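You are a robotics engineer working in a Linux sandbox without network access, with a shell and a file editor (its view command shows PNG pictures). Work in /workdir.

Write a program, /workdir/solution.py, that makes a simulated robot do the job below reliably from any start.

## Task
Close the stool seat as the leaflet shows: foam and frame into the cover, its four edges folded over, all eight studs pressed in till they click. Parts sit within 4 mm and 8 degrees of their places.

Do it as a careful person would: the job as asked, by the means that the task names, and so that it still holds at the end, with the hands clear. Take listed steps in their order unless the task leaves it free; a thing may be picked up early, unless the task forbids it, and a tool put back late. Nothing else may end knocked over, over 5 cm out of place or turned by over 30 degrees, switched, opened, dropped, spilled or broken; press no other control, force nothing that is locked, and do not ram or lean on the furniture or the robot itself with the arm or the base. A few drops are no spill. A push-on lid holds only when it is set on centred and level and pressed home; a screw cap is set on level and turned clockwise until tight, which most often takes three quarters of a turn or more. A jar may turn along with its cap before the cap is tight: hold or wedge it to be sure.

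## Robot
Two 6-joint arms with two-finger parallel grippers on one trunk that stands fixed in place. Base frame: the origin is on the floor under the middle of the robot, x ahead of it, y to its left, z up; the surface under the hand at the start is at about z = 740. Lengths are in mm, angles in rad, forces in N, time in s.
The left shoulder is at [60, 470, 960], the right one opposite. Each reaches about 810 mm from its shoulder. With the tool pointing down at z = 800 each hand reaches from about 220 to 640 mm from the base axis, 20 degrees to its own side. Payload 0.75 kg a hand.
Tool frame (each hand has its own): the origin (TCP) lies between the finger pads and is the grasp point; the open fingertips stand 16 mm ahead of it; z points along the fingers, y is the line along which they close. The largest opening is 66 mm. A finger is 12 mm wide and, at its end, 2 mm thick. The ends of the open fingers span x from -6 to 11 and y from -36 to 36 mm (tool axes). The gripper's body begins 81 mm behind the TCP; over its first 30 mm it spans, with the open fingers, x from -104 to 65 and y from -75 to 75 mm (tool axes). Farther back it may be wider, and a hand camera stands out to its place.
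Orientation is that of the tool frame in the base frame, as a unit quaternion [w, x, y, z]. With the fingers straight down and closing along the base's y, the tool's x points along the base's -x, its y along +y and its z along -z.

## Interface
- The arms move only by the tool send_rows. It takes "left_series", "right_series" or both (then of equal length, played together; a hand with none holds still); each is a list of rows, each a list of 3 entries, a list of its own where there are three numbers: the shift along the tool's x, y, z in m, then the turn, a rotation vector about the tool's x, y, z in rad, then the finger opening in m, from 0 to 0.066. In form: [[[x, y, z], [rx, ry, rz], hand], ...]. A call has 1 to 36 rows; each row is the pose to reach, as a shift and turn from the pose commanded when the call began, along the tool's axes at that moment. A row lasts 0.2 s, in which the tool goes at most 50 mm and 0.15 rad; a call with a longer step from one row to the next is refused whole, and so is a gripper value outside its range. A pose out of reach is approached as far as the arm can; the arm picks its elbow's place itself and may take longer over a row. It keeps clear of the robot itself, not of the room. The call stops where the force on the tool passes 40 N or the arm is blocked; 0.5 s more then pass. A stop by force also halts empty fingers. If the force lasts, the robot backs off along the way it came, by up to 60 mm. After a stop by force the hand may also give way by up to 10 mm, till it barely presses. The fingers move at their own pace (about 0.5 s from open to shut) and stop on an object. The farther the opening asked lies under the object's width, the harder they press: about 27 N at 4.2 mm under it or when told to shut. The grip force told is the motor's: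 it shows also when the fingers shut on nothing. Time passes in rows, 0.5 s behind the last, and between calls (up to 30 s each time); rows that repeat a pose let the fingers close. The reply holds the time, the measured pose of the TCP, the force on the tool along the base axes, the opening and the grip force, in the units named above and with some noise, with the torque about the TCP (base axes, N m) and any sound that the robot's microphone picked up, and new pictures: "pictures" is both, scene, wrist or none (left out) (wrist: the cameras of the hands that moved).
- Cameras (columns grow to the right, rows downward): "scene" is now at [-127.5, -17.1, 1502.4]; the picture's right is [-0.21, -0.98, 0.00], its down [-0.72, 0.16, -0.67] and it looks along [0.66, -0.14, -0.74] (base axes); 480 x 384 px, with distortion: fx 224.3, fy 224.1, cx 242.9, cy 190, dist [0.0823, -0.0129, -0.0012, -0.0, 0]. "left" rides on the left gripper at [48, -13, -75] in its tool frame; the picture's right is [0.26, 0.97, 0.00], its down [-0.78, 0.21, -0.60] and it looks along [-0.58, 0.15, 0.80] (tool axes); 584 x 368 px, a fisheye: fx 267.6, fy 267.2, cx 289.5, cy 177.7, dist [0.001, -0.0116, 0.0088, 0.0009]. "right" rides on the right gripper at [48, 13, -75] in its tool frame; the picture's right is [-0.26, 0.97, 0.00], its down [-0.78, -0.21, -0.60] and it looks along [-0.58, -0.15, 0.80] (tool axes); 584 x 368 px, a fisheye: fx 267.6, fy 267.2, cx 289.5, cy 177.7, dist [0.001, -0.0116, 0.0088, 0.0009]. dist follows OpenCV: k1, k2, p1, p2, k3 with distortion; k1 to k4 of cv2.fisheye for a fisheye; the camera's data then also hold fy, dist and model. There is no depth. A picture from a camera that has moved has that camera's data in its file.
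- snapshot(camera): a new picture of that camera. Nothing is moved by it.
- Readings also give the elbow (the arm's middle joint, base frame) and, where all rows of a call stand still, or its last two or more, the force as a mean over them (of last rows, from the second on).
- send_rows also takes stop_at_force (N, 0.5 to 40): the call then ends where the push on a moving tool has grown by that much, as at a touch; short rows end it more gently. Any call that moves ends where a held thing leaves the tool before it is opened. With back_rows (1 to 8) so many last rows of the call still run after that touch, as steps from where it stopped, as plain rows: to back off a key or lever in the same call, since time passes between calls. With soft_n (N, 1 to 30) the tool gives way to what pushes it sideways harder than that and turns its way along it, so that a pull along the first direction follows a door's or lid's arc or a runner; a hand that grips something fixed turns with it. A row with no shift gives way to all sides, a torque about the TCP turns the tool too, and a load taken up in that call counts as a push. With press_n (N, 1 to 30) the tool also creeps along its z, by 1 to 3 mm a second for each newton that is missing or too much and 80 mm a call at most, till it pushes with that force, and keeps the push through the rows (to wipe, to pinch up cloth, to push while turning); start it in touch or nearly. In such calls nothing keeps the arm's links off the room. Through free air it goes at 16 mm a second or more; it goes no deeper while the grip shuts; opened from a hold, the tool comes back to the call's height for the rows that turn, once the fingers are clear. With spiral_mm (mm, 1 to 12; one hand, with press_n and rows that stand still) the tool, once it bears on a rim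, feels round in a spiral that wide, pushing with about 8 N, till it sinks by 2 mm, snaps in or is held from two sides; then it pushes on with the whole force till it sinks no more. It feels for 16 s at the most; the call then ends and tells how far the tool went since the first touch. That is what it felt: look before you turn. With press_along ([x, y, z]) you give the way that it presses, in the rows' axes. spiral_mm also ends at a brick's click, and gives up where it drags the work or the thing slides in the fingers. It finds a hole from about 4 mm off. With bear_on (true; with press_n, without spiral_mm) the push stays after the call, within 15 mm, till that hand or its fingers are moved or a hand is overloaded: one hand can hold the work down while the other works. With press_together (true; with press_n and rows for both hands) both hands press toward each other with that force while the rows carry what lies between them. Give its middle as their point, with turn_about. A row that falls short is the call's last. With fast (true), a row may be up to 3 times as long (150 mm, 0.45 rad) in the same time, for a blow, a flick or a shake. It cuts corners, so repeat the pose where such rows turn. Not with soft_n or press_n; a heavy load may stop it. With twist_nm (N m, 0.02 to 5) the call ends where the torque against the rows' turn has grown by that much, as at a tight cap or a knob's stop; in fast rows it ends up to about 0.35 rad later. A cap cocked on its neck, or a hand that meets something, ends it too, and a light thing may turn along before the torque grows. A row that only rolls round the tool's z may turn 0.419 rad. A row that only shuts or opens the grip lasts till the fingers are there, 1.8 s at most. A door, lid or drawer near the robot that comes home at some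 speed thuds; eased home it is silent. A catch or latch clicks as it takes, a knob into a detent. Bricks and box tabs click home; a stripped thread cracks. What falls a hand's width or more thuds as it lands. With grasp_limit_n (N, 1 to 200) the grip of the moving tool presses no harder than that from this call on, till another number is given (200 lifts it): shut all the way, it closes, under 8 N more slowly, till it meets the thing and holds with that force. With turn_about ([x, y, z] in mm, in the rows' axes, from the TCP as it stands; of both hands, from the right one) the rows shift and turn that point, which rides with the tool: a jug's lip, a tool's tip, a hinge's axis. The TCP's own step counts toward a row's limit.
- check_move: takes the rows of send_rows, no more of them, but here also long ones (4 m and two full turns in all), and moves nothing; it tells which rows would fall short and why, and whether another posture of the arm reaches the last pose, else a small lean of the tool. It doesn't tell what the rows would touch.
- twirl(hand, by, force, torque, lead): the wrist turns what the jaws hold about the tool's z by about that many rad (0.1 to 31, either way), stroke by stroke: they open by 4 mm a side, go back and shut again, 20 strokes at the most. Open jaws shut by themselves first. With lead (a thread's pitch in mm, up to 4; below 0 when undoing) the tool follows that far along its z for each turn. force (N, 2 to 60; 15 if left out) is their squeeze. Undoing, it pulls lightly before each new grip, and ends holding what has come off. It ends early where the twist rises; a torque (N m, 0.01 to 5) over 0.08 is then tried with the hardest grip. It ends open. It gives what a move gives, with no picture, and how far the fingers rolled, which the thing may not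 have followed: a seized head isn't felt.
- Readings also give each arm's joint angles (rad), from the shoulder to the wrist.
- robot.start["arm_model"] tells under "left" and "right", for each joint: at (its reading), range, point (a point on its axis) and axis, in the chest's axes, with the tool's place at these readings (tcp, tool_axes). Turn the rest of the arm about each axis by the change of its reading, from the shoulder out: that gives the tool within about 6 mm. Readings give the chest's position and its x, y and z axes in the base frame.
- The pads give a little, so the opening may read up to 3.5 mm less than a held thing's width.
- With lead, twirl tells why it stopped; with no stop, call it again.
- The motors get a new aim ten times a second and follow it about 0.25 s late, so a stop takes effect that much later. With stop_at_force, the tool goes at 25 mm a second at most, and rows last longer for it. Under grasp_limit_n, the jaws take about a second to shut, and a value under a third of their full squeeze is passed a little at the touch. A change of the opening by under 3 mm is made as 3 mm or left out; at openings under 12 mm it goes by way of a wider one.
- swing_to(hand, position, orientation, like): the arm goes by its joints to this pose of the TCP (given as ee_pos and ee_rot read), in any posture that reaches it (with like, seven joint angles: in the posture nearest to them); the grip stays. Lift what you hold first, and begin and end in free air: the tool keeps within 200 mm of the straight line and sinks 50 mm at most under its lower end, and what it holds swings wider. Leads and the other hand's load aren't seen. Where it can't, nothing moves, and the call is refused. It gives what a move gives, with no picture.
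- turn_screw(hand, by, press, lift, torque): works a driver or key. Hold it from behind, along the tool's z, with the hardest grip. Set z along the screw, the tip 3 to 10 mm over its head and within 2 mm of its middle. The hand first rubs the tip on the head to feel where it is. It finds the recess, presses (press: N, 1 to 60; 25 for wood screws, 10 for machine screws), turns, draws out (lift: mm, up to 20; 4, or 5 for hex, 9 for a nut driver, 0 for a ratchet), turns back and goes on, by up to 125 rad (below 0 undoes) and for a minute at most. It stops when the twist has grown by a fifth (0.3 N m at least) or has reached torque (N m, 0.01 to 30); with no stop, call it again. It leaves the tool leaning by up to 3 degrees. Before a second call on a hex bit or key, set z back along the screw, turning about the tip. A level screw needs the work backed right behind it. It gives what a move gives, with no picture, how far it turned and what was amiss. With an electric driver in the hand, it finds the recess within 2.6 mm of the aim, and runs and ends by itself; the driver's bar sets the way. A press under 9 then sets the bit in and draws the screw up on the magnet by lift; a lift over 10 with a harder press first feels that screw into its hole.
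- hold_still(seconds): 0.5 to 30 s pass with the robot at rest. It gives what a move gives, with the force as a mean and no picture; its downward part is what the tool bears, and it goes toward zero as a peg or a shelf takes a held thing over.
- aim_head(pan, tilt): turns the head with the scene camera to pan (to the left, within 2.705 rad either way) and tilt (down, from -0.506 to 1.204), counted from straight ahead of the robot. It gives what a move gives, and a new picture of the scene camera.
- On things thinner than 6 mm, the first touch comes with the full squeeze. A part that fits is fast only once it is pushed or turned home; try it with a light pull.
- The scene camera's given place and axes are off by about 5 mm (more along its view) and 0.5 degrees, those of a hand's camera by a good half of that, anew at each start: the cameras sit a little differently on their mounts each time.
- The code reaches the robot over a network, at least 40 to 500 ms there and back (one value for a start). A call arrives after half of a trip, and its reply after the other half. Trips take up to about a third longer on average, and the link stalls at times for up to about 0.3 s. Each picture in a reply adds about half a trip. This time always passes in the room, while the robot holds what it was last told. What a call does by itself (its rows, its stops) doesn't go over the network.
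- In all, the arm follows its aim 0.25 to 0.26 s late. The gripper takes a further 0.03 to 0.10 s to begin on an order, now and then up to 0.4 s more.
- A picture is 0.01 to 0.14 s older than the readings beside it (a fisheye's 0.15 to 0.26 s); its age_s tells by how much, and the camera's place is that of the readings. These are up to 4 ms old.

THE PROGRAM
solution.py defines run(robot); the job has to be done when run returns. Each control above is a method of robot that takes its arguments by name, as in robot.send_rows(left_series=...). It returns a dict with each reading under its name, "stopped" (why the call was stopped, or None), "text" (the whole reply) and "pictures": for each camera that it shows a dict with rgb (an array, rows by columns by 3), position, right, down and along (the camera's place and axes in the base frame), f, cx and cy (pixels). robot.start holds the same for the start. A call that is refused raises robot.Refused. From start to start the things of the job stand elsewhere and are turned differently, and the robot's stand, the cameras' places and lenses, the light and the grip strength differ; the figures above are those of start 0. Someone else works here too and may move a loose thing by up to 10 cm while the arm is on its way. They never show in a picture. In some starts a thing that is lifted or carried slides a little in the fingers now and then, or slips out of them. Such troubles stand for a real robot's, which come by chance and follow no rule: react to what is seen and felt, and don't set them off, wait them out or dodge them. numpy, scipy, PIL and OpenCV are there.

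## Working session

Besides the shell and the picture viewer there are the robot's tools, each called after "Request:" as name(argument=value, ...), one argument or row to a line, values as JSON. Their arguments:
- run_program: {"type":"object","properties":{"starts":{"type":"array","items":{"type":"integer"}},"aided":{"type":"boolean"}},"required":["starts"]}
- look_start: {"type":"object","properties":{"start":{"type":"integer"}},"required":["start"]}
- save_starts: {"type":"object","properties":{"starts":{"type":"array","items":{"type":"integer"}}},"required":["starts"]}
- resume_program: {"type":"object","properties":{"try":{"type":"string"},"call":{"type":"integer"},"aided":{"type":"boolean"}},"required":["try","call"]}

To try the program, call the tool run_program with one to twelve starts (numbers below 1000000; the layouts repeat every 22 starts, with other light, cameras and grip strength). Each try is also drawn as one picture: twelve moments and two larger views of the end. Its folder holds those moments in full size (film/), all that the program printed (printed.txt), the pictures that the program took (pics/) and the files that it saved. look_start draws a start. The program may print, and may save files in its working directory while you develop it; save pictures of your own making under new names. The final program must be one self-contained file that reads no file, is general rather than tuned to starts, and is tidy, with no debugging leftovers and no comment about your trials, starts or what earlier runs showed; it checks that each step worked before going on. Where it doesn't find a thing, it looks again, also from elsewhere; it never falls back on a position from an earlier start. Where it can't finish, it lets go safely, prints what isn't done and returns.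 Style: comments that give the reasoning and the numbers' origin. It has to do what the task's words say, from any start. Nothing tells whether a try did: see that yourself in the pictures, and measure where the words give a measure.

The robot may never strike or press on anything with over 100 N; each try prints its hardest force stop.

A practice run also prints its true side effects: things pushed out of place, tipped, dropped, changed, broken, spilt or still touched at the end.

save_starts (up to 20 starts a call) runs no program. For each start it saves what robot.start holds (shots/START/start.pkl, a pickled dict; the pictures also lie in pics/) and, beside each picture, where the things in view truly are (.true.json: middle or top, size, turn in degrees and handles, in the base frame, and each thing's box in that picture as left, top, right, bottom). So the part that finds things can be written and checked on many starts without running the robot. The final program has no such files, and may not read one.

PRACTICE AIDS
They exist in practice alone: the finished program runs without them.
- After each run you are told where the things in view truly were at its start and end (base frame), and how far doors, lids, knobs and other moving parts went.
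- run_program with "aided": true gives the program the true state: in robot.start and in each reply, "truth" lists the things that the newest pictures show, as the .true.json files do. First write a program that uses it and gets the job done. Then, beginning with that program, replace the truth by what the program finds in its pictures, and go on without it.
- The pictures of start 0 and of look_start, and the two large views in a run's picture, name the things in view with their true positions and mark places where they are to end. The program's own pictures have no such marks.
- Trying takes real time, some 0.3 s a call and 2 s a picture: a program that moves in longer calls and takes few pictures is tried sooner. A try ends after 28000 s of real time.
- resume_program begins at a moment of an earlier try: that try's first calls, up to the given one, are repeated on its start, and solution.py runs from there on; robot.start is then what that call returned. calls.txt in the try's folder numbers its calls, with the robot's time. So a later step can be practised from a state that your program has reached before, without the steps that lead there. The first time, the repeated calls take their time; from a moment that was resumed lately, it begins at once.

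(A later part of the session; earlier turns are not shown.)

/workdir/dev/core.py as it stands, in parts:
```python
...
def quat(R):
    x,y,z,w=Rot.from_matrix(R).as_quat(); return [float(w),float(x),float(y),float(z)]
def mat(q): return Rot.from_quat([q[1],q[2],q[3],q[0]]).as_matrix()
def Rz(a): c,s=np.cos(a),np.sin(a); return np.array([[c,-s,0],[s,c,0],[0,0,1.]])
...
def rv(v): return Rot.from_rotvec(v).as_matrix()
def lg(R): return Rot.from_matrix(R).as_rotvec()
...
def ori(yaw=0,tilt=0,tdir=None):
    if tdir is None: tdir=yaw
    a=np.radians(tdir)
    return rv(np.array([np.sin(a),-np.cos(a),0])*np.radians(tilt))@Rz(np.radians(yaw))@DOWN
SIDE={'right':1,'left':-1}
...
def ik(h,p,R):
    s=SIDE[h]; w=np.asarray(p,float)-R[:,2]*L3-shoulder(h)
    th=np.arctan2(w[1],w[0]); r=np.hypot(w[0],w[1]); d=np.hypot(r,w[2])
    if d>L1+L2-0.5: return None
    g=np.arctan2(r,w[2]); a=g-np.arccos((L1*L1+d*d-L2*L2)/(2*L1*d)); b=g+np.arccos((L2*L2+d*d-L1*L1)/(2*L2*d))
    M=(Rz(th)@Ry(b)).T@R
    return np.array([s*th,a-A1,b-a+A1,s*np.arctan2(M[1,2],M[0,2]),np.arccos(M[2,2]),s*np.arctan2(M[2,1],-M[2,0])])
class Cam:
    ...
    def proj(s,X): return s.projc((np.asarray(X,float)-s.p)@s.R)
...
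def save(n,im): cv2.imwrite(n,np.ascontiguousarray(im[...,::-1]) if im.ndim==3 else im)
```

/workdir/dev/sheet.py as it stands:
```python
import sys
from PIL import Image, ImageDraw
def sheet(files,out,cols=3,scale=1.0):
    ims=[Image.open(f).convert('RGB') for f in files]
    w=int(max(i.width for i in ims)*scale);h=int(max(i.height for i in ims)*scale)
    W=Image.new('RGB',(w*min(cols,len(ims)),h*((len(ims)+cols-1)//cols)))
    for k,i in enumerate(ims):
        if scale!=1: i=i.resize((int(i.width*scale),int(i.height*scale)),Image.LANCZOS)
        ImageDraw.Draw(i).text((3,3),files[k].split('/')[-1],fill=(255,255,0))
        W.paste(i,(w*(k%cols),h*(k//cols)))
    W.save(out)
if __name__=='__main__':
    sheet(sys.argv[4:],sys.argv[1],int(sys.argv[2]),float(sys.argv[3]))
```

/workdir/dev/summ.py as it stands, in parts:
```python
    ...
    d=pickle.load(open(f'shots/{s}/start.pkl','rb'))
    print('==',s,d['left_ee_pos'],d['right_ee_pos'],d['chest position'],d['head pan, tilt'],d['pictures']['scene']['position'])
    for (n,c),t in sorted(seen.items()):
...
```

Request:
run_program(
  starts=[3],
  aided=true,
)

```text
start 3: the program ran to its end; ended at 185 s after 174 calls; force stops 0; side effects: none; picture: runs/005_start3/film.png
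truly, at the start (base frame, mm): sewn seat cover middle [394.0, -57.0, 764.0], turned -101.0 degrees; cored foam cushion middle [360.0, 262.0, 760.0], turned -4.0 degrees; webbed stool frame middle [344.0, -415.0, 750.0], turned -2.0 degrees; seat stud middle [689.0, 220.0, 754.0], turned -39.0 degrees; seat stud middle [613.0, 215.0, 754.0], turned -160.0 degrees; seat stud middle [614.0, 292.0, 754.0], turned -133.0 degrees; seat stud middle [554.0, 158.0, 754.0], turned -42.0 degrees; seat stud middle [692.0, -342.0, 754.0], turned 0.0 degrees; seat stud middle [621.0, -356.0, 754.0], turned -108.0 degrees; seat stud middle [606.0, -290.0, 754.0], turned -31.0 degrees; right cover edge middle [365.0, -215.0, 790.0], turned to 132.0 degrees (shut 0.0, open 140.0); notched rail middle [418.0, 785.0, 764.0], turned -90.0 degrees; front cover edge middle [251.0, -30.0, 790.0], turned to 132.0 degrees (shut 0.0, open 140.0); back cover edge middle [537.0, -84.0, 790.0], turned to 132.0 degrees (shut 0.0, open 140.0); long cleat middle [353.0, 872.0, 746.0], turned -90.0 degrees; stud block middle [546.0, -360.0, 752.0], turned -90.0 degrees
truly, at the end (base frame, mm): sewn seat cover middle [394.0, -57.0, 764.0], turned -101.0 degrees; cored foam cushion middle [360.0, 262.0, 760.0], turned -4.0 degrees; seat stud middle [614.0, 292.0, 754.0], turned -133.0 degrees; seat stud middle [554.0, 158.0, 754.0], turned -42.0 degrees; seat stud middle [692.0, -342.0, 754.0], turned 0.0 degrees; seat stud middle [621.0, -356.0, 754.0], turned -108.0 degrees; seat stud middle [606.0, -290.0, 754.0], turned -31.0 degrees; stud block middle [546.0, 300.0, 752.0], turned -90.0 degrees; left cover edge middle [424.0, 101.0, 790.0], turned to 132.0 degrees (shut 0.0, open 140.0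)
truly, parts that move: right cover edge turns from 0 (shut) to 140 (open) degrees: 132 at the start, 132 to 132 on the way, 132 at the end; front cover edge turns from 0 (shut) to 140 (open) degrees: 132 at the start, 132 to 132 on the way, 132 at the end; back cover edge turns from 0 (shut) to 140 (open) degrees: 132 at the start, 132 to 132 on the way, 132 at the end; left cover edge turns from 0 (shut) to 140 (open) degrees: 132 at the start, 132 to 132 on the way, 132 at the end
 [ 300 -400 1050] [ 2.2  0.1 -5.9] [-0.16  1.36 -0.01  0.11 -0.07 -0.05] [6.9, 2.1, 0.3]
left [383. 156. 941.] [-1.3  1.8 -5.6] [-0.09  0.44  0.53  0.21 -0.13 -0.14] [-10.1, 12.1, -2.2]
left [449. 302. 927.] [ -2.    0.3 -17.9] [ 0.17  2.53 -0.21 -0.27  0.07  0.27] [17.0, -5.5, -0.5]
left [394. 321. 917.] [ -2.1  -0.2 -12.6] [ 0.36  2.35 -0.44 -0.43  0.47  0.51] [10.5, -3.5, -0.9]
left [347. 213. 962.] [-1.7  1.9 -4.9] [-0.16  0.46  0.44  0.52 -0.   -0.47] [-7.4, 8.7, -2.5]
left [ 382.  249. 1003.] [ -0.7   0.3 -15.7] [ 0.05  2.22  0.2  -0.03  0.16 -0.31] [2.8, -2.0, -3.0]
left [333. 263. 974.] [  0.5  -0.1 -10. ] [-0.1   1.99 -0.33  0.22  0.4   0.  ] [9.2, -6.4, 1.7]
left [360. 264. 924.] [-4.6  2.6 -4.1] [ 0.02  0.17  0.63  0.03  0.17 -0.03] [-7.8, 5.6, -0.8]
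left [339. 257. 935.] [ -1.2   0.5 -11.1] [ 0.    1.94 -0.16  0.09  0.16  0.14] [8.6, -6.5, 0.2]
left [379. 276. 926.] [-3.6  1.4 -4.5] [ 0.11  0.31  0.51 -0.13  0.1   0.18] [-9.0, 3.9, -1.6]
left [ 398.  248. 1000.] [-0.6  2.  -5.7] [-0.09  0.53  0.52 -0.05 -0.08 -0.3 ] [-11.1, 6.7, -4.1]
left [369. 269. 918.] [ -1.1   1.3 -11.7] [ 0.02  1.95 -0.31 -0.11  0.22  0.37] [9.8, -5.8, 0.1]
left [336. 297. 932.] [-0.7  0.  -8.5] [ 0.08  1.66 -0.19  0.02  0.17 -0.09] [9.1, -5.0, -0.1]
left [322. 191. 953.] [-1.8  2.4 -4.8] [-0.11  0.38  0.45  0.35  0.01  0.01] [-5.4, 9.9, -1.9]
left [359. 216. 918.] [-1.2  0.2 -1.2] [ 0.17  0.32 -0.24  0.    0.34  0.22] [-0.8, -1.3, 4.1]
left [357. 282. 929.] [ -1.2  -0.2 -11.2] [ 0.13  2.1  -0.43  0.04  0.55 -0.25] [9.4, -6.2, -0.2]
left [393. 243. 936.] [-2.4  1.8 -5.2] [-0.09  0.28  0.66  0.11 -0.21  0.  ] [-10.8, 7.7, -2.2]
left [383. 156. 906.] [-1.6  2.3 -6.7] [-0.11  0.59  0.46  0.24 -0.09  0.02] [-9.9, 14.6, -1.0]
left [350. 339. 982.] [-0.  -0.3 -7.9] [ 0.11  1.54 -0.2  -0.1   0.24 -0.12] [9.3, -3.8, 1.3]
left [353. 279. 970.] [-2.6  1.7 -4.6] [-0.11  0.3   0.57  0.13  0.07  0.08] [-7.8, 5.5, -3.4]
left [365. 270. 918.] [-0.4  1.  -1.3] [-0.03  0.22 -0.01 -0.14  0.09  0.37] [-0.1, 0.3, 2.3]
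left [ 300  400 1050] [ 2.5 -1.2 -6. ] [ 0.13  1.36 -0.01  0.   -0.3  -0.45] [7.2, -2.6, 0.5]
right [ 170   70 1330] [ 1.5  1.7 -9.6] [-0.18  0.18  0.75 -0.27  0.24 -0.03] [-2.7, -9.2, -3.9]
right [ 170   70 1330] [ 1.3  1.6 -8. ] [-0.07  0.3   0.46 -0.27  0.36 -0.13] [-5.0, -7.0, -4.3]
right [ 170   70 1330] [-0.1  2.2 -6.7] [-0.07  0.3   0.46  0.7   0.24 -1.04] [-1.5, -3.0, -1.2]
right [ 170   70 1330] [ 0.6  2.3 -7.5] [-0.01  0.41  0.46 -0.1   0.07  0.06] [-1.8, -4.1, -1.4]
```

```bash
cd /workdir; ls runs; ls runs/005*/pics | grep png | tr '\n' ' '
```

```text
002_start1
003_start3
004_start3
005_start3
000_left.png 000_right.png 000_scene.png 004_left.png 008_right.png 011_right.png 015_right.png 018_right.png 022_right.png 025_right.png 029_right.png 032_right.png 036_right.png 039_right.png 043_right.png 046_right.png 050_right.png 053_right.png 057_right.png 060_right.png 064_right.png 067_right.png 071_right.png 074_right.png 078_right.png 081_right.png 085_right.png 089_right.png 092_right.png 096_right.png 099_right.png 103_right.png 106_right.png 110_right.png 113_right.png 117_left.png 120_left.png 124_left.png 127_left.png 131_left.png 134_left.png 137_left.png 141_left.png 144_left.png 148_left.png 151_left.png 155_left.png 158_left.png 161_left.png 165_left.png 168_left.png 171_left.png 175_left.png 178_left.png 181_left.png 185_left.png 186_scene.png 190_scene.png 193_scene.png 196_scene.png 199_scene.png 
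```

```bash
cd /workdir; python3 - <<'E'
from PIL import Image
W=Image.new('RGB',(1600,1200))
for k,n in enumerate((190,193,196,199)):
    im=Image.open(f'runs/005_start3/pics/{n}_scene.png').crop((130,170,370,350)).point(lambda v:min(255,int(255*(v/255)**0.6))).resize((800,600),Image.BICUBIC)
    W.paste(im,(800*(k%2),600*(k//2)))
W.save('view/a.png')
E
python3 dev/sheet.py view/b.png 4 0.75 runs/005_start3/pics/0{08,11,15,18,22,25,29,32}_right.png runs/005_start3/pics/1{17,20,24,27}_left.png
```

```text
(no output)
```

View /workdir/view/a.png

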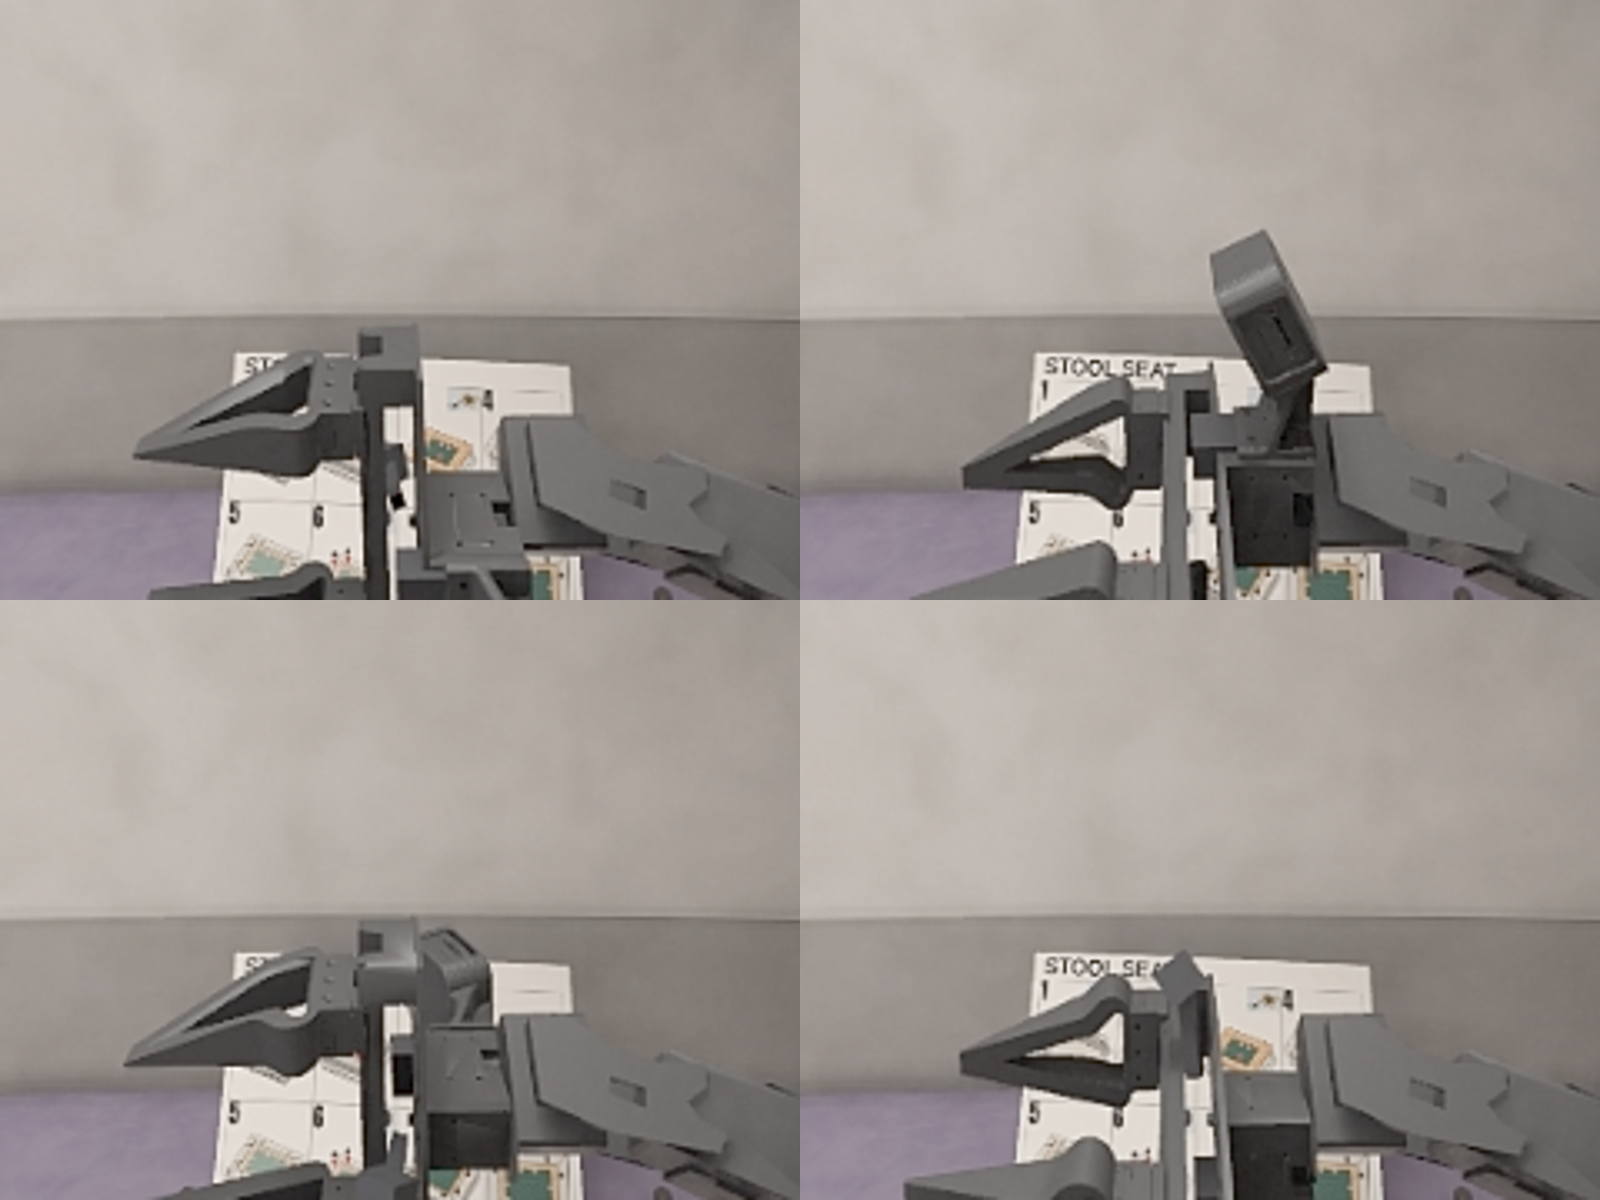

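View /workdir/view/b.png

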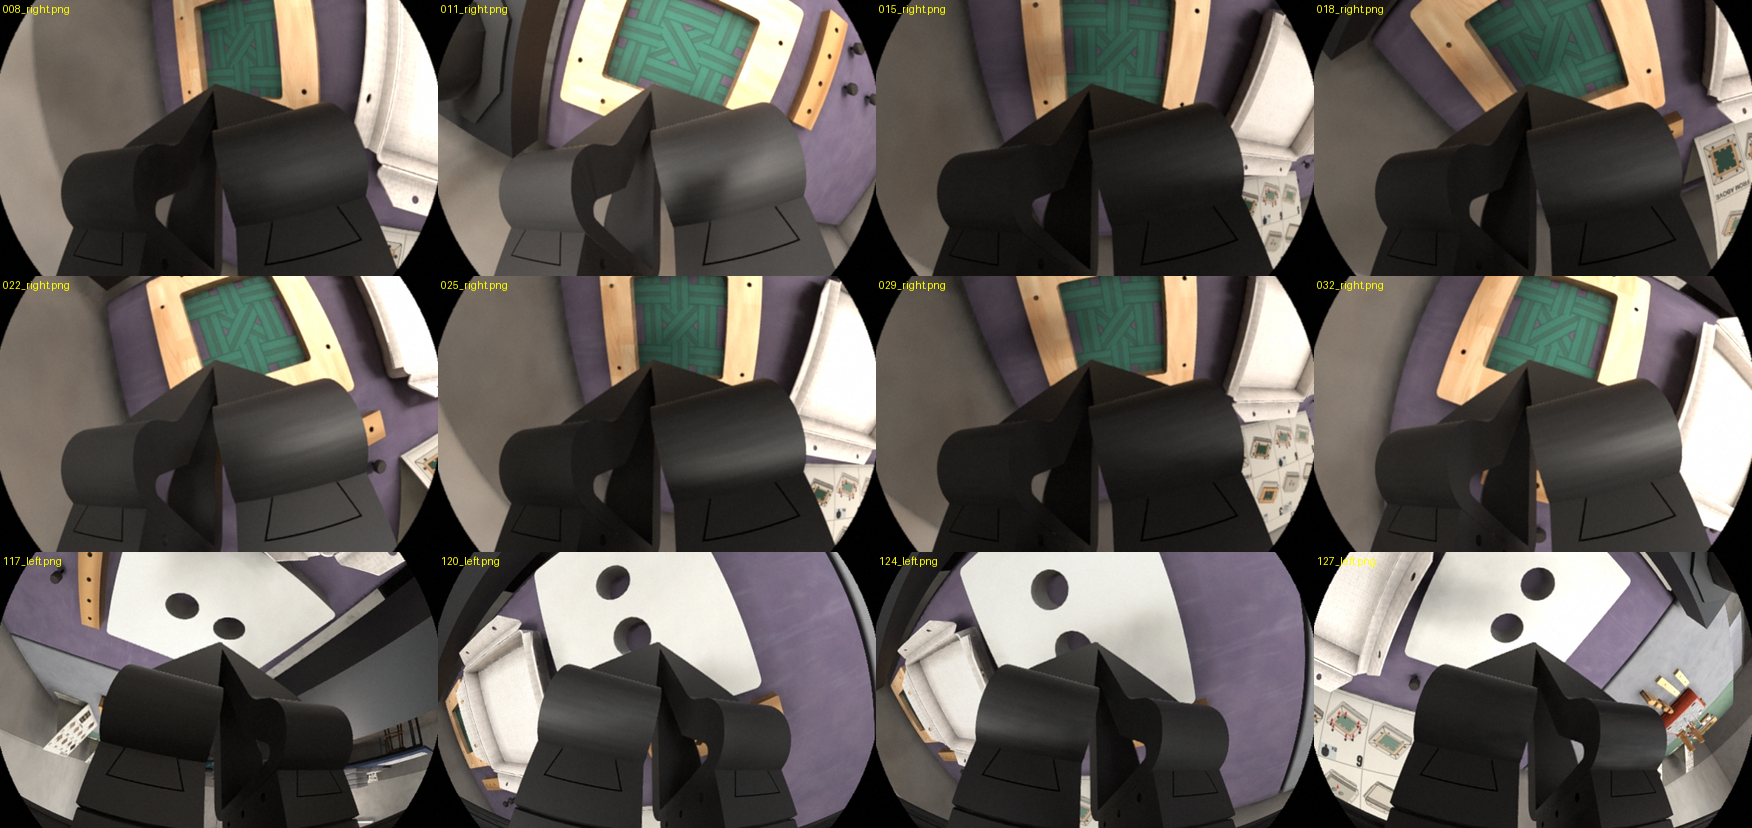

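```bash
cd /workdir; cat > solution.py <<'E'
import sys; sys.path.insert(0,'/workdir/dev')
from core import *
LIM=np.array([[-3.05,3.05],[-1.81,1.22],[0.035,3.1],[-3.05,3.05],[-1.83,2.19],[-3.05,3.05]])
def run(robot):
    log=[]
    T={t['name']:t for t in robot.start['truth']}
    def shot(h,tag,cam=None,cmd=None):
        r=robot.hold_still(seconds=0.5)
        r2=robot.snapshot(camera=cam or h); r['pictures']=r2['pictures']; r['truth']=r2.get('truth')
        r['cmd']=cmd; r['tag']=tag; r['h']=h
        log.append(r)
    def sw(h,p,R,tag,cam=None):
        q=ik(h,p,R)
        try:
            r=robot.swing_to(hand=h,position=[float(v) for v in p],orientation=quat(R),like=[float(v) for v in np.insert(q,2,0)])
        except robot.Refused as e:
            print('refused',p,e); return
        if tag: shot(h,tag,cam,(np.array(p,float),R))
    rng=np.random.default_rng(1)
    sw('left',[300,400,1050],ori(0,0),None)
    for h,name,n in (('right','webbed stool frame',22),('right','sewn seat cover',8),('left','cored foam cushion',16),('left','sewn seat cover',6)):
        c=np.array(T[name]['centre'])
        k=0
        while k<n:
            yaw=rng.uniform(-180,180); tilt=rng.uniform(0,45); td=rng.uniform(-180,180)
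            R=ori(yaw,tilt,td)
            d=R@np.array([-0.33,0,0.94]); 
            if d[2]>-0.7: continue
            cam=c-d*rng.uniform(240,400); p=cam-R@[48,13*SIDE[h],-75]
            q=ik(h,p,R)
            if q is None or (q<LIM[:,0]+.1).any() or (q>LIM[:,1]-.1).any() or q[2]<0.5: continue
            if p[2]<910 or (p-R[:,2]*100)[0]<260 or abs(p[1])>540 or abs(q[3])>1.2 or p[0]>520: continue
            sw(h,p,R,name); k+=1
        if name=='sewn seat cover':
            sw(h,[350,-120*SIDE[h],900] if h=='right' else [380,260,900],ori(60 if h=='right' else 0,0),'gap')
            for g in (0.05,0.035,0.02,0.0,0.066):
                robot.send_rows(**{h+'_series':[[[0,0,0],[0,0,0],g]]}); shot(h,'gap')
            sw(h,[300,-400*SIDE[h],1050],ori(0,0),None)
    r=robot.aim_head(pan=0.0,tilt=0.35); c=Cam(r['pictures']['scene'])
    for roll in (0,90,180,270):
        a=c.R[:,2]; z=np.array([0,1.,0]); R=np.array([a,np.cross(z,a),z]).T@Rz(np.radians(roll))
        sw('right',c.p+a*330+[0,60,0],R,'shape','scene')
    pickle.dump(log,open('log.pkl','wb'))
E
```

```text
(no output)
```

Request:
run_program(
  starts=[3,7],
  aided=true,
)

```text
start 3: the program ran to its end; ended at 233 s after 208 calls; force stops 0; side effects: none; picture: runs/006_start3/film.png
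truly, at the start (base frame, mm): sewn seat cover middle [394.0, -57.0, 764.0], turned -101.0 degrees; cored foam cushion middle [360.0, 262.0, 760.0], turned -4.0 degrees; webbed stool frame middle [344.0, -415.0, 750.0], turned -2.0 degrees; seat stud middle [689.0, 220.0, 754.0], turned -39.0 degrees; seat stud middle [613.0, 215.0, 754.0], turned -160.0 degrees; seat stud middle [614.0, 292.0, 754.0], turned -133.0 degrees; seat stud middle [554.0, 158.0, 754.0], turned -42.0 degrees; seat stud middle [692.0, -342.0, 754.0], turned 0.0 degrees; seat stud middle [621.0, -356.0, 754.0], turned -108.0 degrees; seat stud middle [606.0, -290.0, 754.0], turned -31.0 degrees; right cover edge middle [365.0, -215.0, 790.0], turned to 132.0 degrees (shut 0.0, open 140.0); notched rail middle [418.0, 785.0, 764.0], turned -90.0 degrees; front cover edge middle [251.0, -30.0, 790.0], turned to 132.0 degrees (shut 0.0, open 140.0); back cover edge middle [537.0, -84.0, 790.0], turned to 132.0 degrees (shut 0.0, open 140.0); long cleat middle [353.0, 872.0, 746.0], turned -90.0 degrees; stud block middle [546.0, -360.0, 752.0], turned -90.0 degrees
truly, at the end (base frame, mm): sewn seat cover middle [394.0, -57.0, 764.0], turned -101.0 degrees; cored foam cushion middle [360.0, 262.0, 760.0], turned -4.0 degrees; webbed stool frame middle [344.0, -415.0, 750.0], turned -2.0 degrees; seat stud middle [689.0, 220.0, 754.0], turned -39.0 degrees; seat stud middle [613.0, 215.0, 754.0], turned -160.0 degrees; seat stud middle [614.0, 292.0, 754.0], turned -133.0 degrees; seat stud middle [554.0, 158.0, 754.0], turned -42.0 degrees; seat stud middle [692.0, -342.0, 754.0], turned 0.0 degrees; seat stud middle [621.0, -356.0, 754.0], turned -108.0 degrees; seat stud middle [606.0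, -290.0, 754.0], turned -31.0 degrees; stud block middle [546.0, 300.0, 752.0], turned -90.0 degrees; left cover edge middle [424.0, 101.0, 790.0], turned to 132.0 degrees (shut 0.0, open 140.0)
truly, parts that move: right cover edge turns from 0 (shut) to 140 (open) degrees: 132 at the start, 132 to 132 on the way, 132 at the end; front cover edge turns from 0 (shut) to 140 (open) degrees: 132 at the start, 132 to 132 on the way, 132 at the end; back cover edge turns from 0 (shut) to 140 (open) degrees: 132 at the start, 132 to 132 on the way, 132 at the end; left cover edge turns from 0 (shut) to 140 (open) degrees: 132 at the start, 132 to 132 on the way, 132 at the end

start 7: the program ran to its end; ended at 241 s after 208 calls; force stops 0; side effects: none; picture: runs/006_start7/film.png
truly, at the start (base frame, mm): sewn seat cover middle [376.0, 13.0, 764.0], turned -95.0 degrees; cored foam cushion middle [339.0, 360.0, 760.0], turned 172.0 degrees; webbed stool frame middle [332.0, -383.0, 750.0], turned 2.0 degrees; seat stud middle [598.0, 219.0, 754.0], turned -80.0 degrees; seat stud middle [614.0, 283.0, 754.0], turned -157.0 degrees; seat stud middle [643.0, -380.0, 754.0], turned -162.0 degrees; seat stud middle [594.0, -175.0, 754.0], turned 155.0 degrees; seat stud middle [424.0, -225.0, 754.0], turned -23.0 degrees; seat stud middle [617.0, -333.0, 754.0], turned 146.0 degrees; left cover edge middle [388.0, 173.0, 790.0], turned to 132.0 degrees (shut 0.0, open 140.0); right cover edge middle [363.0, -146.0, 790.0], turned to 132.0 degrees (shut 0.0, open 140.0); front cover edge middle [230.0, 25.0, 790.0], turned to 132.0 degrees (shut 0.0, open 140.0); back cover edge middle [521.0, 2.0, 790.0], turned to 132.0 degrees (shut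 0.0, open 140.0); stud block middle [556.0, -370.0, 752.0], turned -87.0 degrees; stud block middle [546.0, 300.0, 752.0], turned -90.0 degrees
truly, at the end (base frame, mm): sewn seat cover middle [376.0, 13.0, 764.0], turned -95.0 degrees; cored foam cushion middle [339.0, 360.0, 760.0], turned 172.0 degrees; webbed stool frame middle [332.0, -383.0, 750.0], turned 2.0 degrees; seat stud middle [598.0, 219.0, 754.0], turned -80.0 degrees; seat stud middle [614.0, 283.0, 754.0], turned -157.0 degrees; seat stud middle [643.0, -380.0, 754.0], turned -162.0 degrees; seat stud middle [594.0, -175.0, 754.0], turned 155.0 degrees; seat stud middle [424.0, -225.0, 754.0], turned -23.0 degrees; seat stud middle [617.0, -333.0, 754.0], turned 146.0 degrees; left cover edge middle [388.0, 173.0, 790.0], turned to 132.0 degrees (shut 0.0, open 140.0); stud block middle [546.0, 300.0, 752.0], turned -90.0 degrees
truly, parts that move: left cover edge turns from 0 (shut) to 140 (open) degrees: 132 at the start, 132 to 132 on the way, 132 at the end; right cover edge turns from 0 (shut) to 140 (open) degrees: 132 at the start, 132 to 132 on the way, 132 at the end; front cover edge turns from 0 (shut) to 140 (open) degrees: 132 at the start, 132 to 132 on the way, 132 at the end; back cover edge turns from 0 (shut) to 140 (open) degrees: 132 at the start, 132 to 132 on the way, 132 at the end
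```

```bash
cd /workdir; ls runs; cat > dev/t2.py <<'E'
import sys,glob; sys.path.insert(0,'/workdir/dev')
from core import *
log=pickle.load(open(glob.glob('runs/007*/log.pkl')[0],'rb'))
out=[]
for r in [r for r in log if r['tag']=='shape']:
    c=Cam(r['pictures']['scene']); p=np.array(r['right_ee_pos']); R=mat(r['right_ee_rot'])
    k=int(np.argmin(np.abs(R[:,:2].T@c.R[:,2])))
    res=0.4
    Z,U=np.meshgrid(np.arange(40,-260,-res),np.arange(-120,120,res))
    uv=c.proj(p+Z[...,None]*R[:,2]+U[...,None]*R[:,k]).astype(np.float32)
    im=cv2.remap(c.rgb,uv[...,0],uv[...,1],cv2.INTER_CUBIC); im=(255*(im/255)**0.6).astype(np.uint8)
    for z in range(40,-260,-20):
        x=int((40-z)/res); cv2.line(im,(x,0),(x,600),(255,0,0) if z==0 else (0,120,255),1); cv2.putText(im,str(z),(x,12),0,0.4,(0,0,0))
    for u in range(-120,120,20):
        y=int((u+120)/res); cv2.line(im,(0,y),(750,y),(255,0,0) if u==0 else (0,120,255),1); cv2.putText(im,'xy'[k]+str(u),(0,y),0,0.4,(0,0,0))
    out.append(im)
save('view/a.png',np.vstack([np.hstack(out[:2]),np.hstack(out[2:])]))
E
python3 dev/t2.py
```

```text
002_start1
003_start3
004_start3
005_start3
006_start3
006_start7Traceback (most recent call last):
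  File "/workdir/dev/t2.py", line 3, in <module>
    log=pickle.load(open(glob.glob('runs/007*/log.pkl')[0],'rb'))
                         ~~~~~~~~~~~~~~~~~~~~~~~~~~~~~~^^^
IndexError: list index out of range
```

View /workdir/view/a.png

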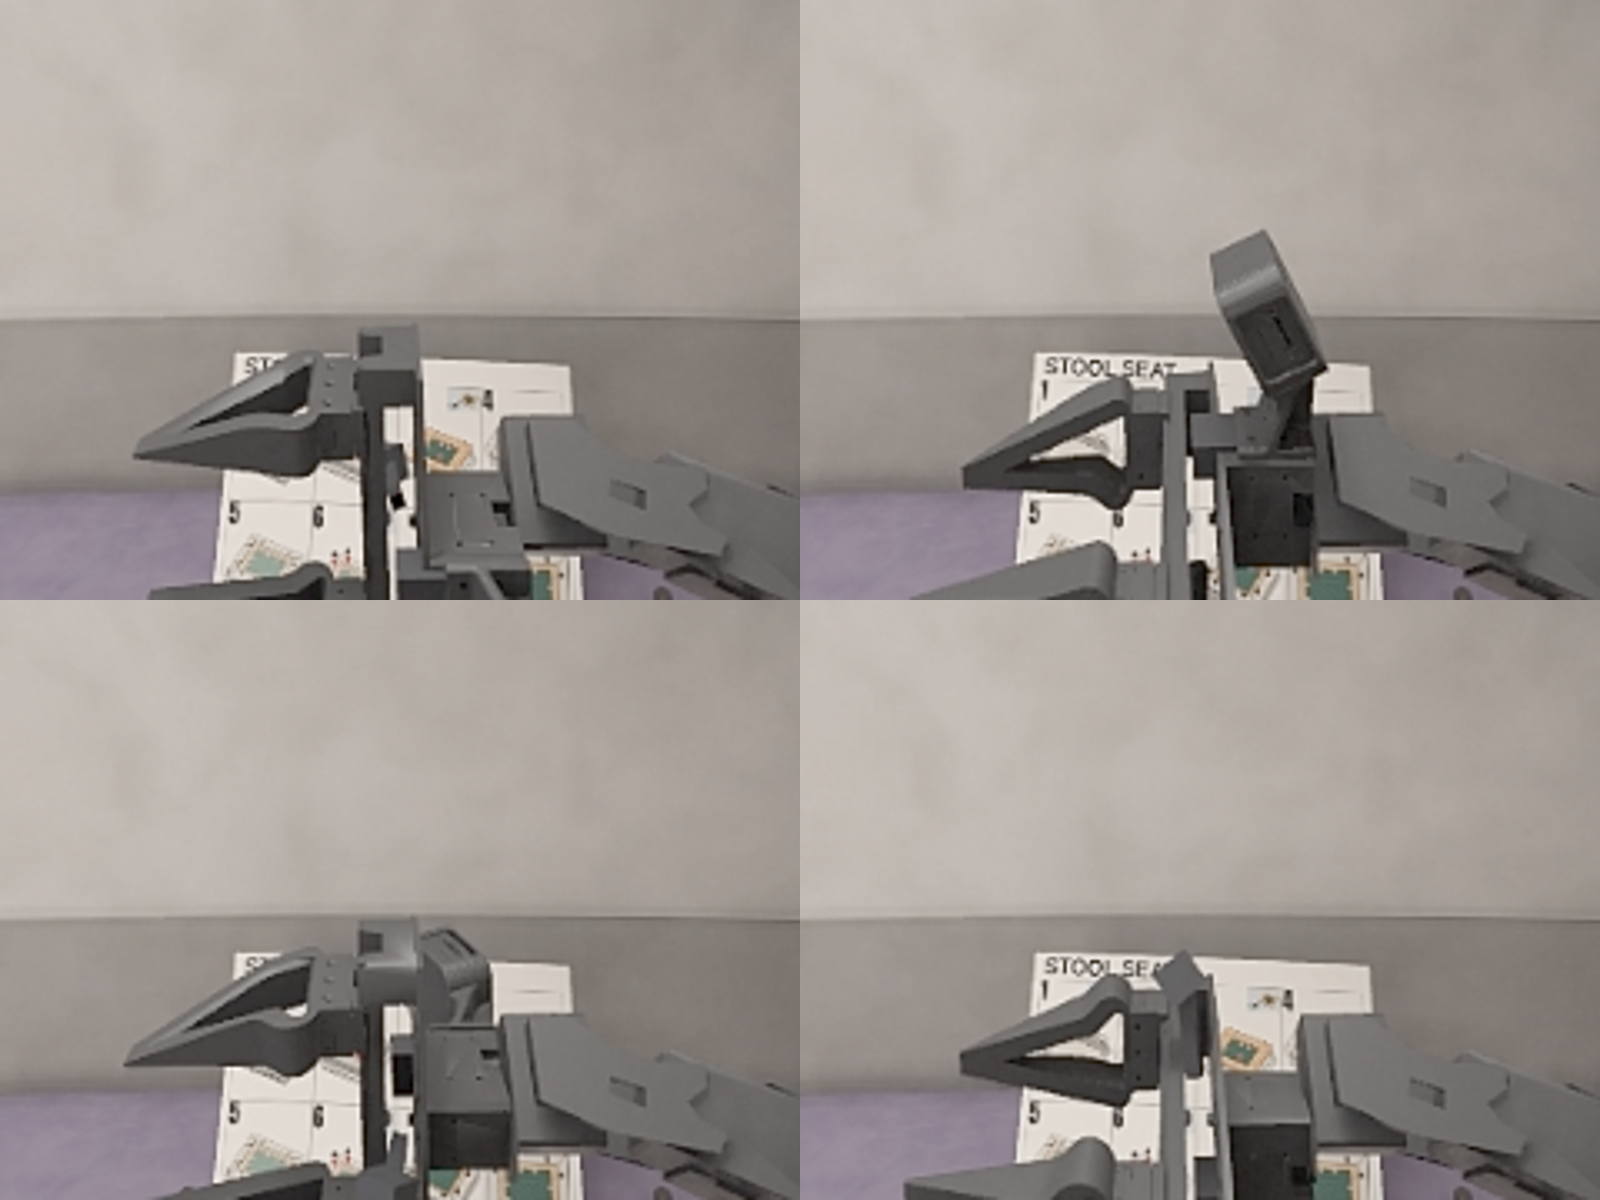

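```bash
cd /workdir; sed -i "s#runs/007\*#runs/006_start7#" dev/t2.py; python3 dev/t2.py
```

```text
(no output)
```

View /workdir/view/a.png

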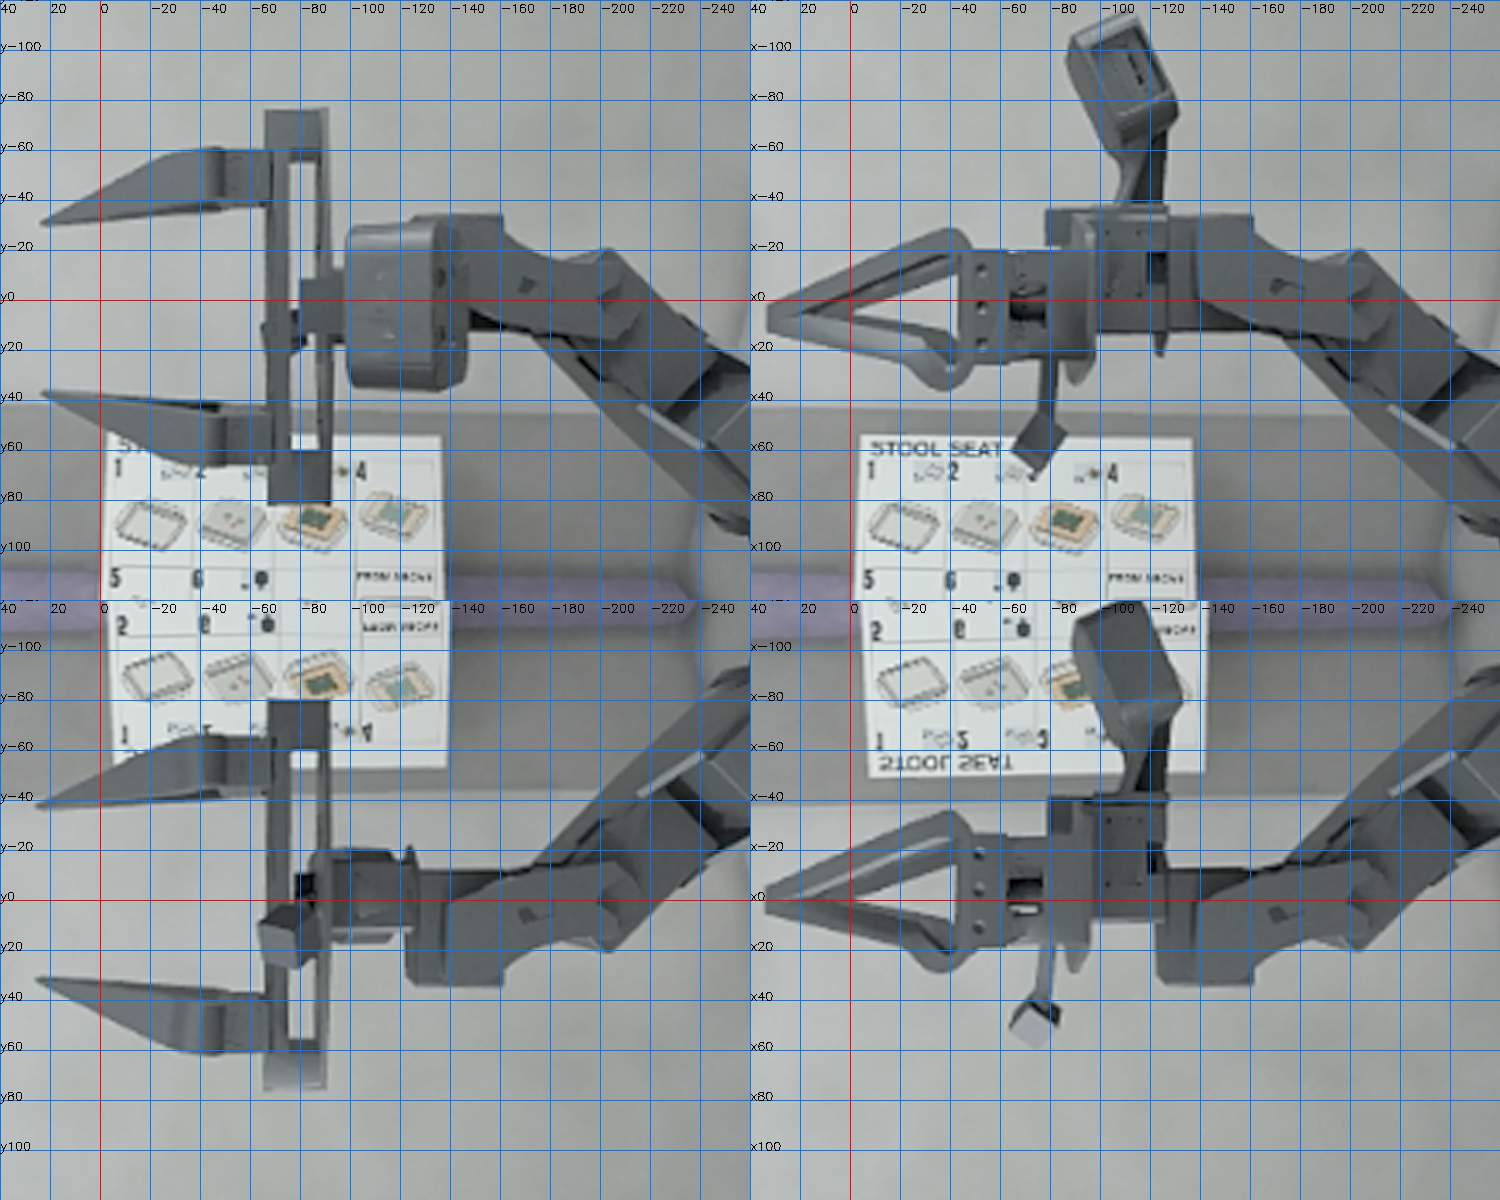

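```bash
cd /workdir; cat > dev/fit.py <<'E'
from core import *
from scipy.optimize import least_squares
from scipy.ndimage import gaussian_filter1d
def rect_edges(a,b,z,step=6,inset=8,sign=1):
    P=[];T=[];O=[]
    for (cx,cy,tx,ty,L) in ((a,0,0,1,b),(-a,0,0,1,b),(0,b,1,0,a),(0,-b,1,0,a)):
        for s in np.linspace(-L+inset,L-inset,int(2*L/step)):
            P.append([cx+tx*s,cy+ty*s,z]);T.append([tx,ty,0]);O.append([sign*np.sign(cx),sign*np.sign(cy),0])
    return np.array(P,float),np.array(T,float),np.array(O,float)
def circ_edges(cx,cy,r,z,n=24,sign=-1):
    a=np.arange(n)*2*np.pi/n
    d=np.stack([np.cos(a),np.sin(a),0*a],1)
    return d*r+[cx,cy,z],np.stack([-np.sin(a),np.cos(a),0*a],1),sign*d
def cat(*e): return [np.vstack([x[i] for x in e]) for i in range(3)]
def find_edges(cam,chan,valid,P,T,O,W,minstep=8):
    uv=cam.proj(P); t=cam.proj(P+T*0.5)-uv; t/=np.linalg.norm(t,axis=1,keepdims=True)+1e-9
    n=np.stack([-t[:,1],t[:,0]],1); n*=np.sign(((cam.proj(P+O*0.5)-uv)*n).sum(1))[:,None]
    s=np.arange(-W-2,W+2.01,0.5)
    g=(uv[:,None]+s[None,:,None]*n[:,None])
    prof=sum(cv2.remap(chan,(g[...,0]+k*t[:,None,0]).astype(np.float32),(g[...,1]+k*t[:,None,1]).astype(np.float32),cv2.INTER_LINEAR) for k in (-1,0,1))/3
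    ok=cv2.remap(valid,g[...,0].astype(np.float32),g[...,1].astype(np.float32),cv2.INTER_NEAREST)>0
    d=-gaussian_filter1d(prof,1.6,axis=1,order=1)*2*ok
    d[:,:3]=0;d[:,-3:]=0
    i=(d*np.exp(-0.5*(s/(W*1.0))**2)).argmax(1); k=np.arange(len(P))
    for _ in range(3):
        i=np.clip(i,1,len(s)-2); i=i+(d[k,i+1]>d[k,i])-1*(d[k,i-1]>d[k,i])
    i=np.clip(i,1,len(s)-2)
    a,b,c=d[k,i-1],d[k,i],d[k,i+1]
    off=s[i]+0.25*(a-c)/np.minimum(a-2*b+c,-1e-6)
    good=(b>minstep)&(a>0)&(c>0)&(np.abs(off)<=W)&ok[:,len(s)//2]
    return good,uv+n*off[:,None],n
def finger_mask(logs):
    ims=np.array([l for l in logs]).max(3)
    m=(np.percentile(ims,85,axis=0)<70).astype(np.uint8)
    return 1-cv2.dilate(m,np.ones((9,9),np.uint8))
def move(cam,R0,p0,x): cam.R=rv(x[:3])@R0; cam.p=p0+x[3:]
def refine(cam,chan,valid,E,Ws=(30,20,12,6,3,2)):
    R0,p0=cam.R.copy(),cam.p.copy(); x=np.zeros(6)
    for W in Ws:
        good,q,n=find_edges(cam,chan,valid,*E,W)
        def res(x):
            move(cam,R0,p0,x); return np.r_[((cam.proj(E[0][good])-q[good])*n[good]).sum(1),x[:3]/0.1*W/3,x[3:]/20*W/3]
        x=least_squares(res,x,loss='cauchy',f_scale=W/5,x_scale=[.01]*3+[3]*3).x; r=res(x)[:-6]
    return good,q,n,r
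def place(E,x,y,yaw):
    R=Rz(np.radians(yaw)); return E[0]@R.T+[x,y,0],E[1]@R.T,E[2]@R.T
E
cat > dev/t3.py <<'E'
import sys,glob; sys.path.insert(0,'/workdir/dev')
from fit import *
np.set_printoptions(precision=2,suppress=True,linewidth=150)
log=pickle.load(open('runs/006_start3/log.pkl','rb'))
out=[]
for name,h,pose,E,z in (('webbed stool frame','right',(344,-415,-2),rect_edges(136,121,760),760),('cored foam cushion','left',(360,262,-4),rect_edges(135,120,780,inset=14),780)):
    L=[r for r in log if r['tag']==name]
    valid=finger_mask([r['pictures'][h]['rgb'] for r in L])
    acc=[]
    for r in L:
        c=Cam(r['pictures'][h]); R0,p0=c.R.copy(),c.p.copy()
        chan=c.rgb[...,0].astype(np.float32)
        good,q,n,res=refine(c,chan,valid,place(E,*pose))
        print(good.sum(),np.median(np.abs(res)).round(2),np.degrees(lg(R0.T@c.R)),c.p-p0)
        X,Y=np.meshgrid(np.arange(-150,150,0.4),np.arange(-150,150,0.4))
        uv=c.proj(np.stack([X,Y,0*X+z],-1)@Rz(np.radians(pose[2])).T+[pose[0],pose[1],0]).astype(np.float32)
        im=cv2.remap(c.rgb,uv[...,0],uv[...,1],cv2.INTER_CUBIC).astype(np.float32); v=cv2.remap(valid,uv[...,0],uv[...,1],0)
        im[v==0]=np.nan
        if np.median(np.abs(res))<0.2: acc.append(im)
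    im=np.nan_to_num(np.nanmedian(acc,0)).astype(np.uint8); out.append(im); save(f'view/top_{h}.png',im)
save('view/a.png',np.hstack(out))
E
python3 dev/t3.py 2>&1 | grep -v Warn
```

```text
91 0.05 [-2.85 -2.09  1.6 ] [-1.68 -2.26 -7.62]
107 0.09 [-0.73 -3.53  0.22] [ 4.8   1.97 -3.49]
104 0.07 [-2.41 -1.99  0.75] [ 4.32 -0.67 -3.19]
113 0.07 [-1.85 -4.02  1.05] [ 4.49  3.25 -4.71]
114 0.06 [ 0.64 -3.59  0.41] [ 2.84  4.63 -2.66]
111 0.08 [-3.23 -2.85  2.34] [-4.54 -3.78 -1.94]
135 0.05 [-0.15 -4.88  1.33] [-2.09  6.5  -5.59]
124 0.05 [-1.62 -0.11  3.35] [-3.88 -1.93 -4.07]
122 0.04 [-2.75 -1.78  2.87] [-3.72 -1.17 -9.54]
115 0.06 [-1.8  -0.12  3.5 ] [-7.53 -0.59 -4.25]
134 0.05 [-0.03 -3.87  0.53] [ 3.47  3.66 -2.85]
101 0.1 [ 1.97 -1.29  1.41] [-2.88  7.61 -0.73]
102 0.04 [-2.03 -2.25  0.49] [ 1.89 -2.03 -4.74]
114 0.05 [-2.74 -1.93  1.35] [ 3.05 -2.01 -4.21]
128 0.04 [ 1.89 -0.61  2.64] [-5.87  0.75  0.67]
124 0.05 [ 1.67 -3.43  1.08] [ 0.3   7.09 -1.06]
97 0.06 [ 1.32 -1.14  0.88] [-2.09  7.32 -0.97]
110 0.07 [-0.49  0.2   2.85] [-1.7  -3.43 -0.85]
120 0.05 [ 1.09 -4.42  0.94] [-2.06  8.88 -2.59]
122 0.03 [-1.42 -0.08  2.92] [-1.32 -2.99 -3.18]
129 0.06 [ 2.06 -1.49  2.4 ] [-6.65  3.49 -0.55]
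110 0.03 [-2.54 -2.76  0.97] [ 2.32 -1.17 -5.59]
142 0.05 [ 2.79 -1.48  2.17] [-0.82 -1.02  4.1 ]
112 0.08 [-2.05  0.87  3.14] [-1.08 -0.26  1.18]
101 0.07 [ 2.13 -0.68  3.38] [ 0.37 -5.58  5.56]
127 0.05 [-2.96 -0.72 -0.19] [-4.6  -4.48 -2.01]
84 0.04 [-1.87 -2.91  1.01] [-4.02 -3.74  0.86]
96 0.05 [-1.72  1.95  2.39] [-1.75 -2.62 -0.74]
115 0.06 [ 0.95 -3.03  0.49] [-3.34 -5.3   4.46]
89 0.05 [-3.22 -1.43  1.33] [-5.73 -2.18 -1.87]
97 0.07 [-1.43  0.2   3.97] [-0.5  -0.87  2.12]
122 0.04 [ 2.88 -1.14  1.93] [-1.17 -4.1   5.23]
130 0.04 [-0.13 -3.25  0.33] [-3.94 -3.31  2.86]
140 0.06 [-0.23 -2.81 -0.33] [-2.99 -4.95  3.45]
107 0.04 [-2.88 -1.45  1.64] [-2.29 -3.49  1.28]
91 0.04 [ 0.31 -3.54  1.71] [-4.72 -4.71  2.61]
107 0.06 [-1.25 -3.03  1.14] [-3.78 -4.47  3.21]
111 0.06 [-1.16 -3.37  0.59] [-4.66 -5.96  3.39]
```

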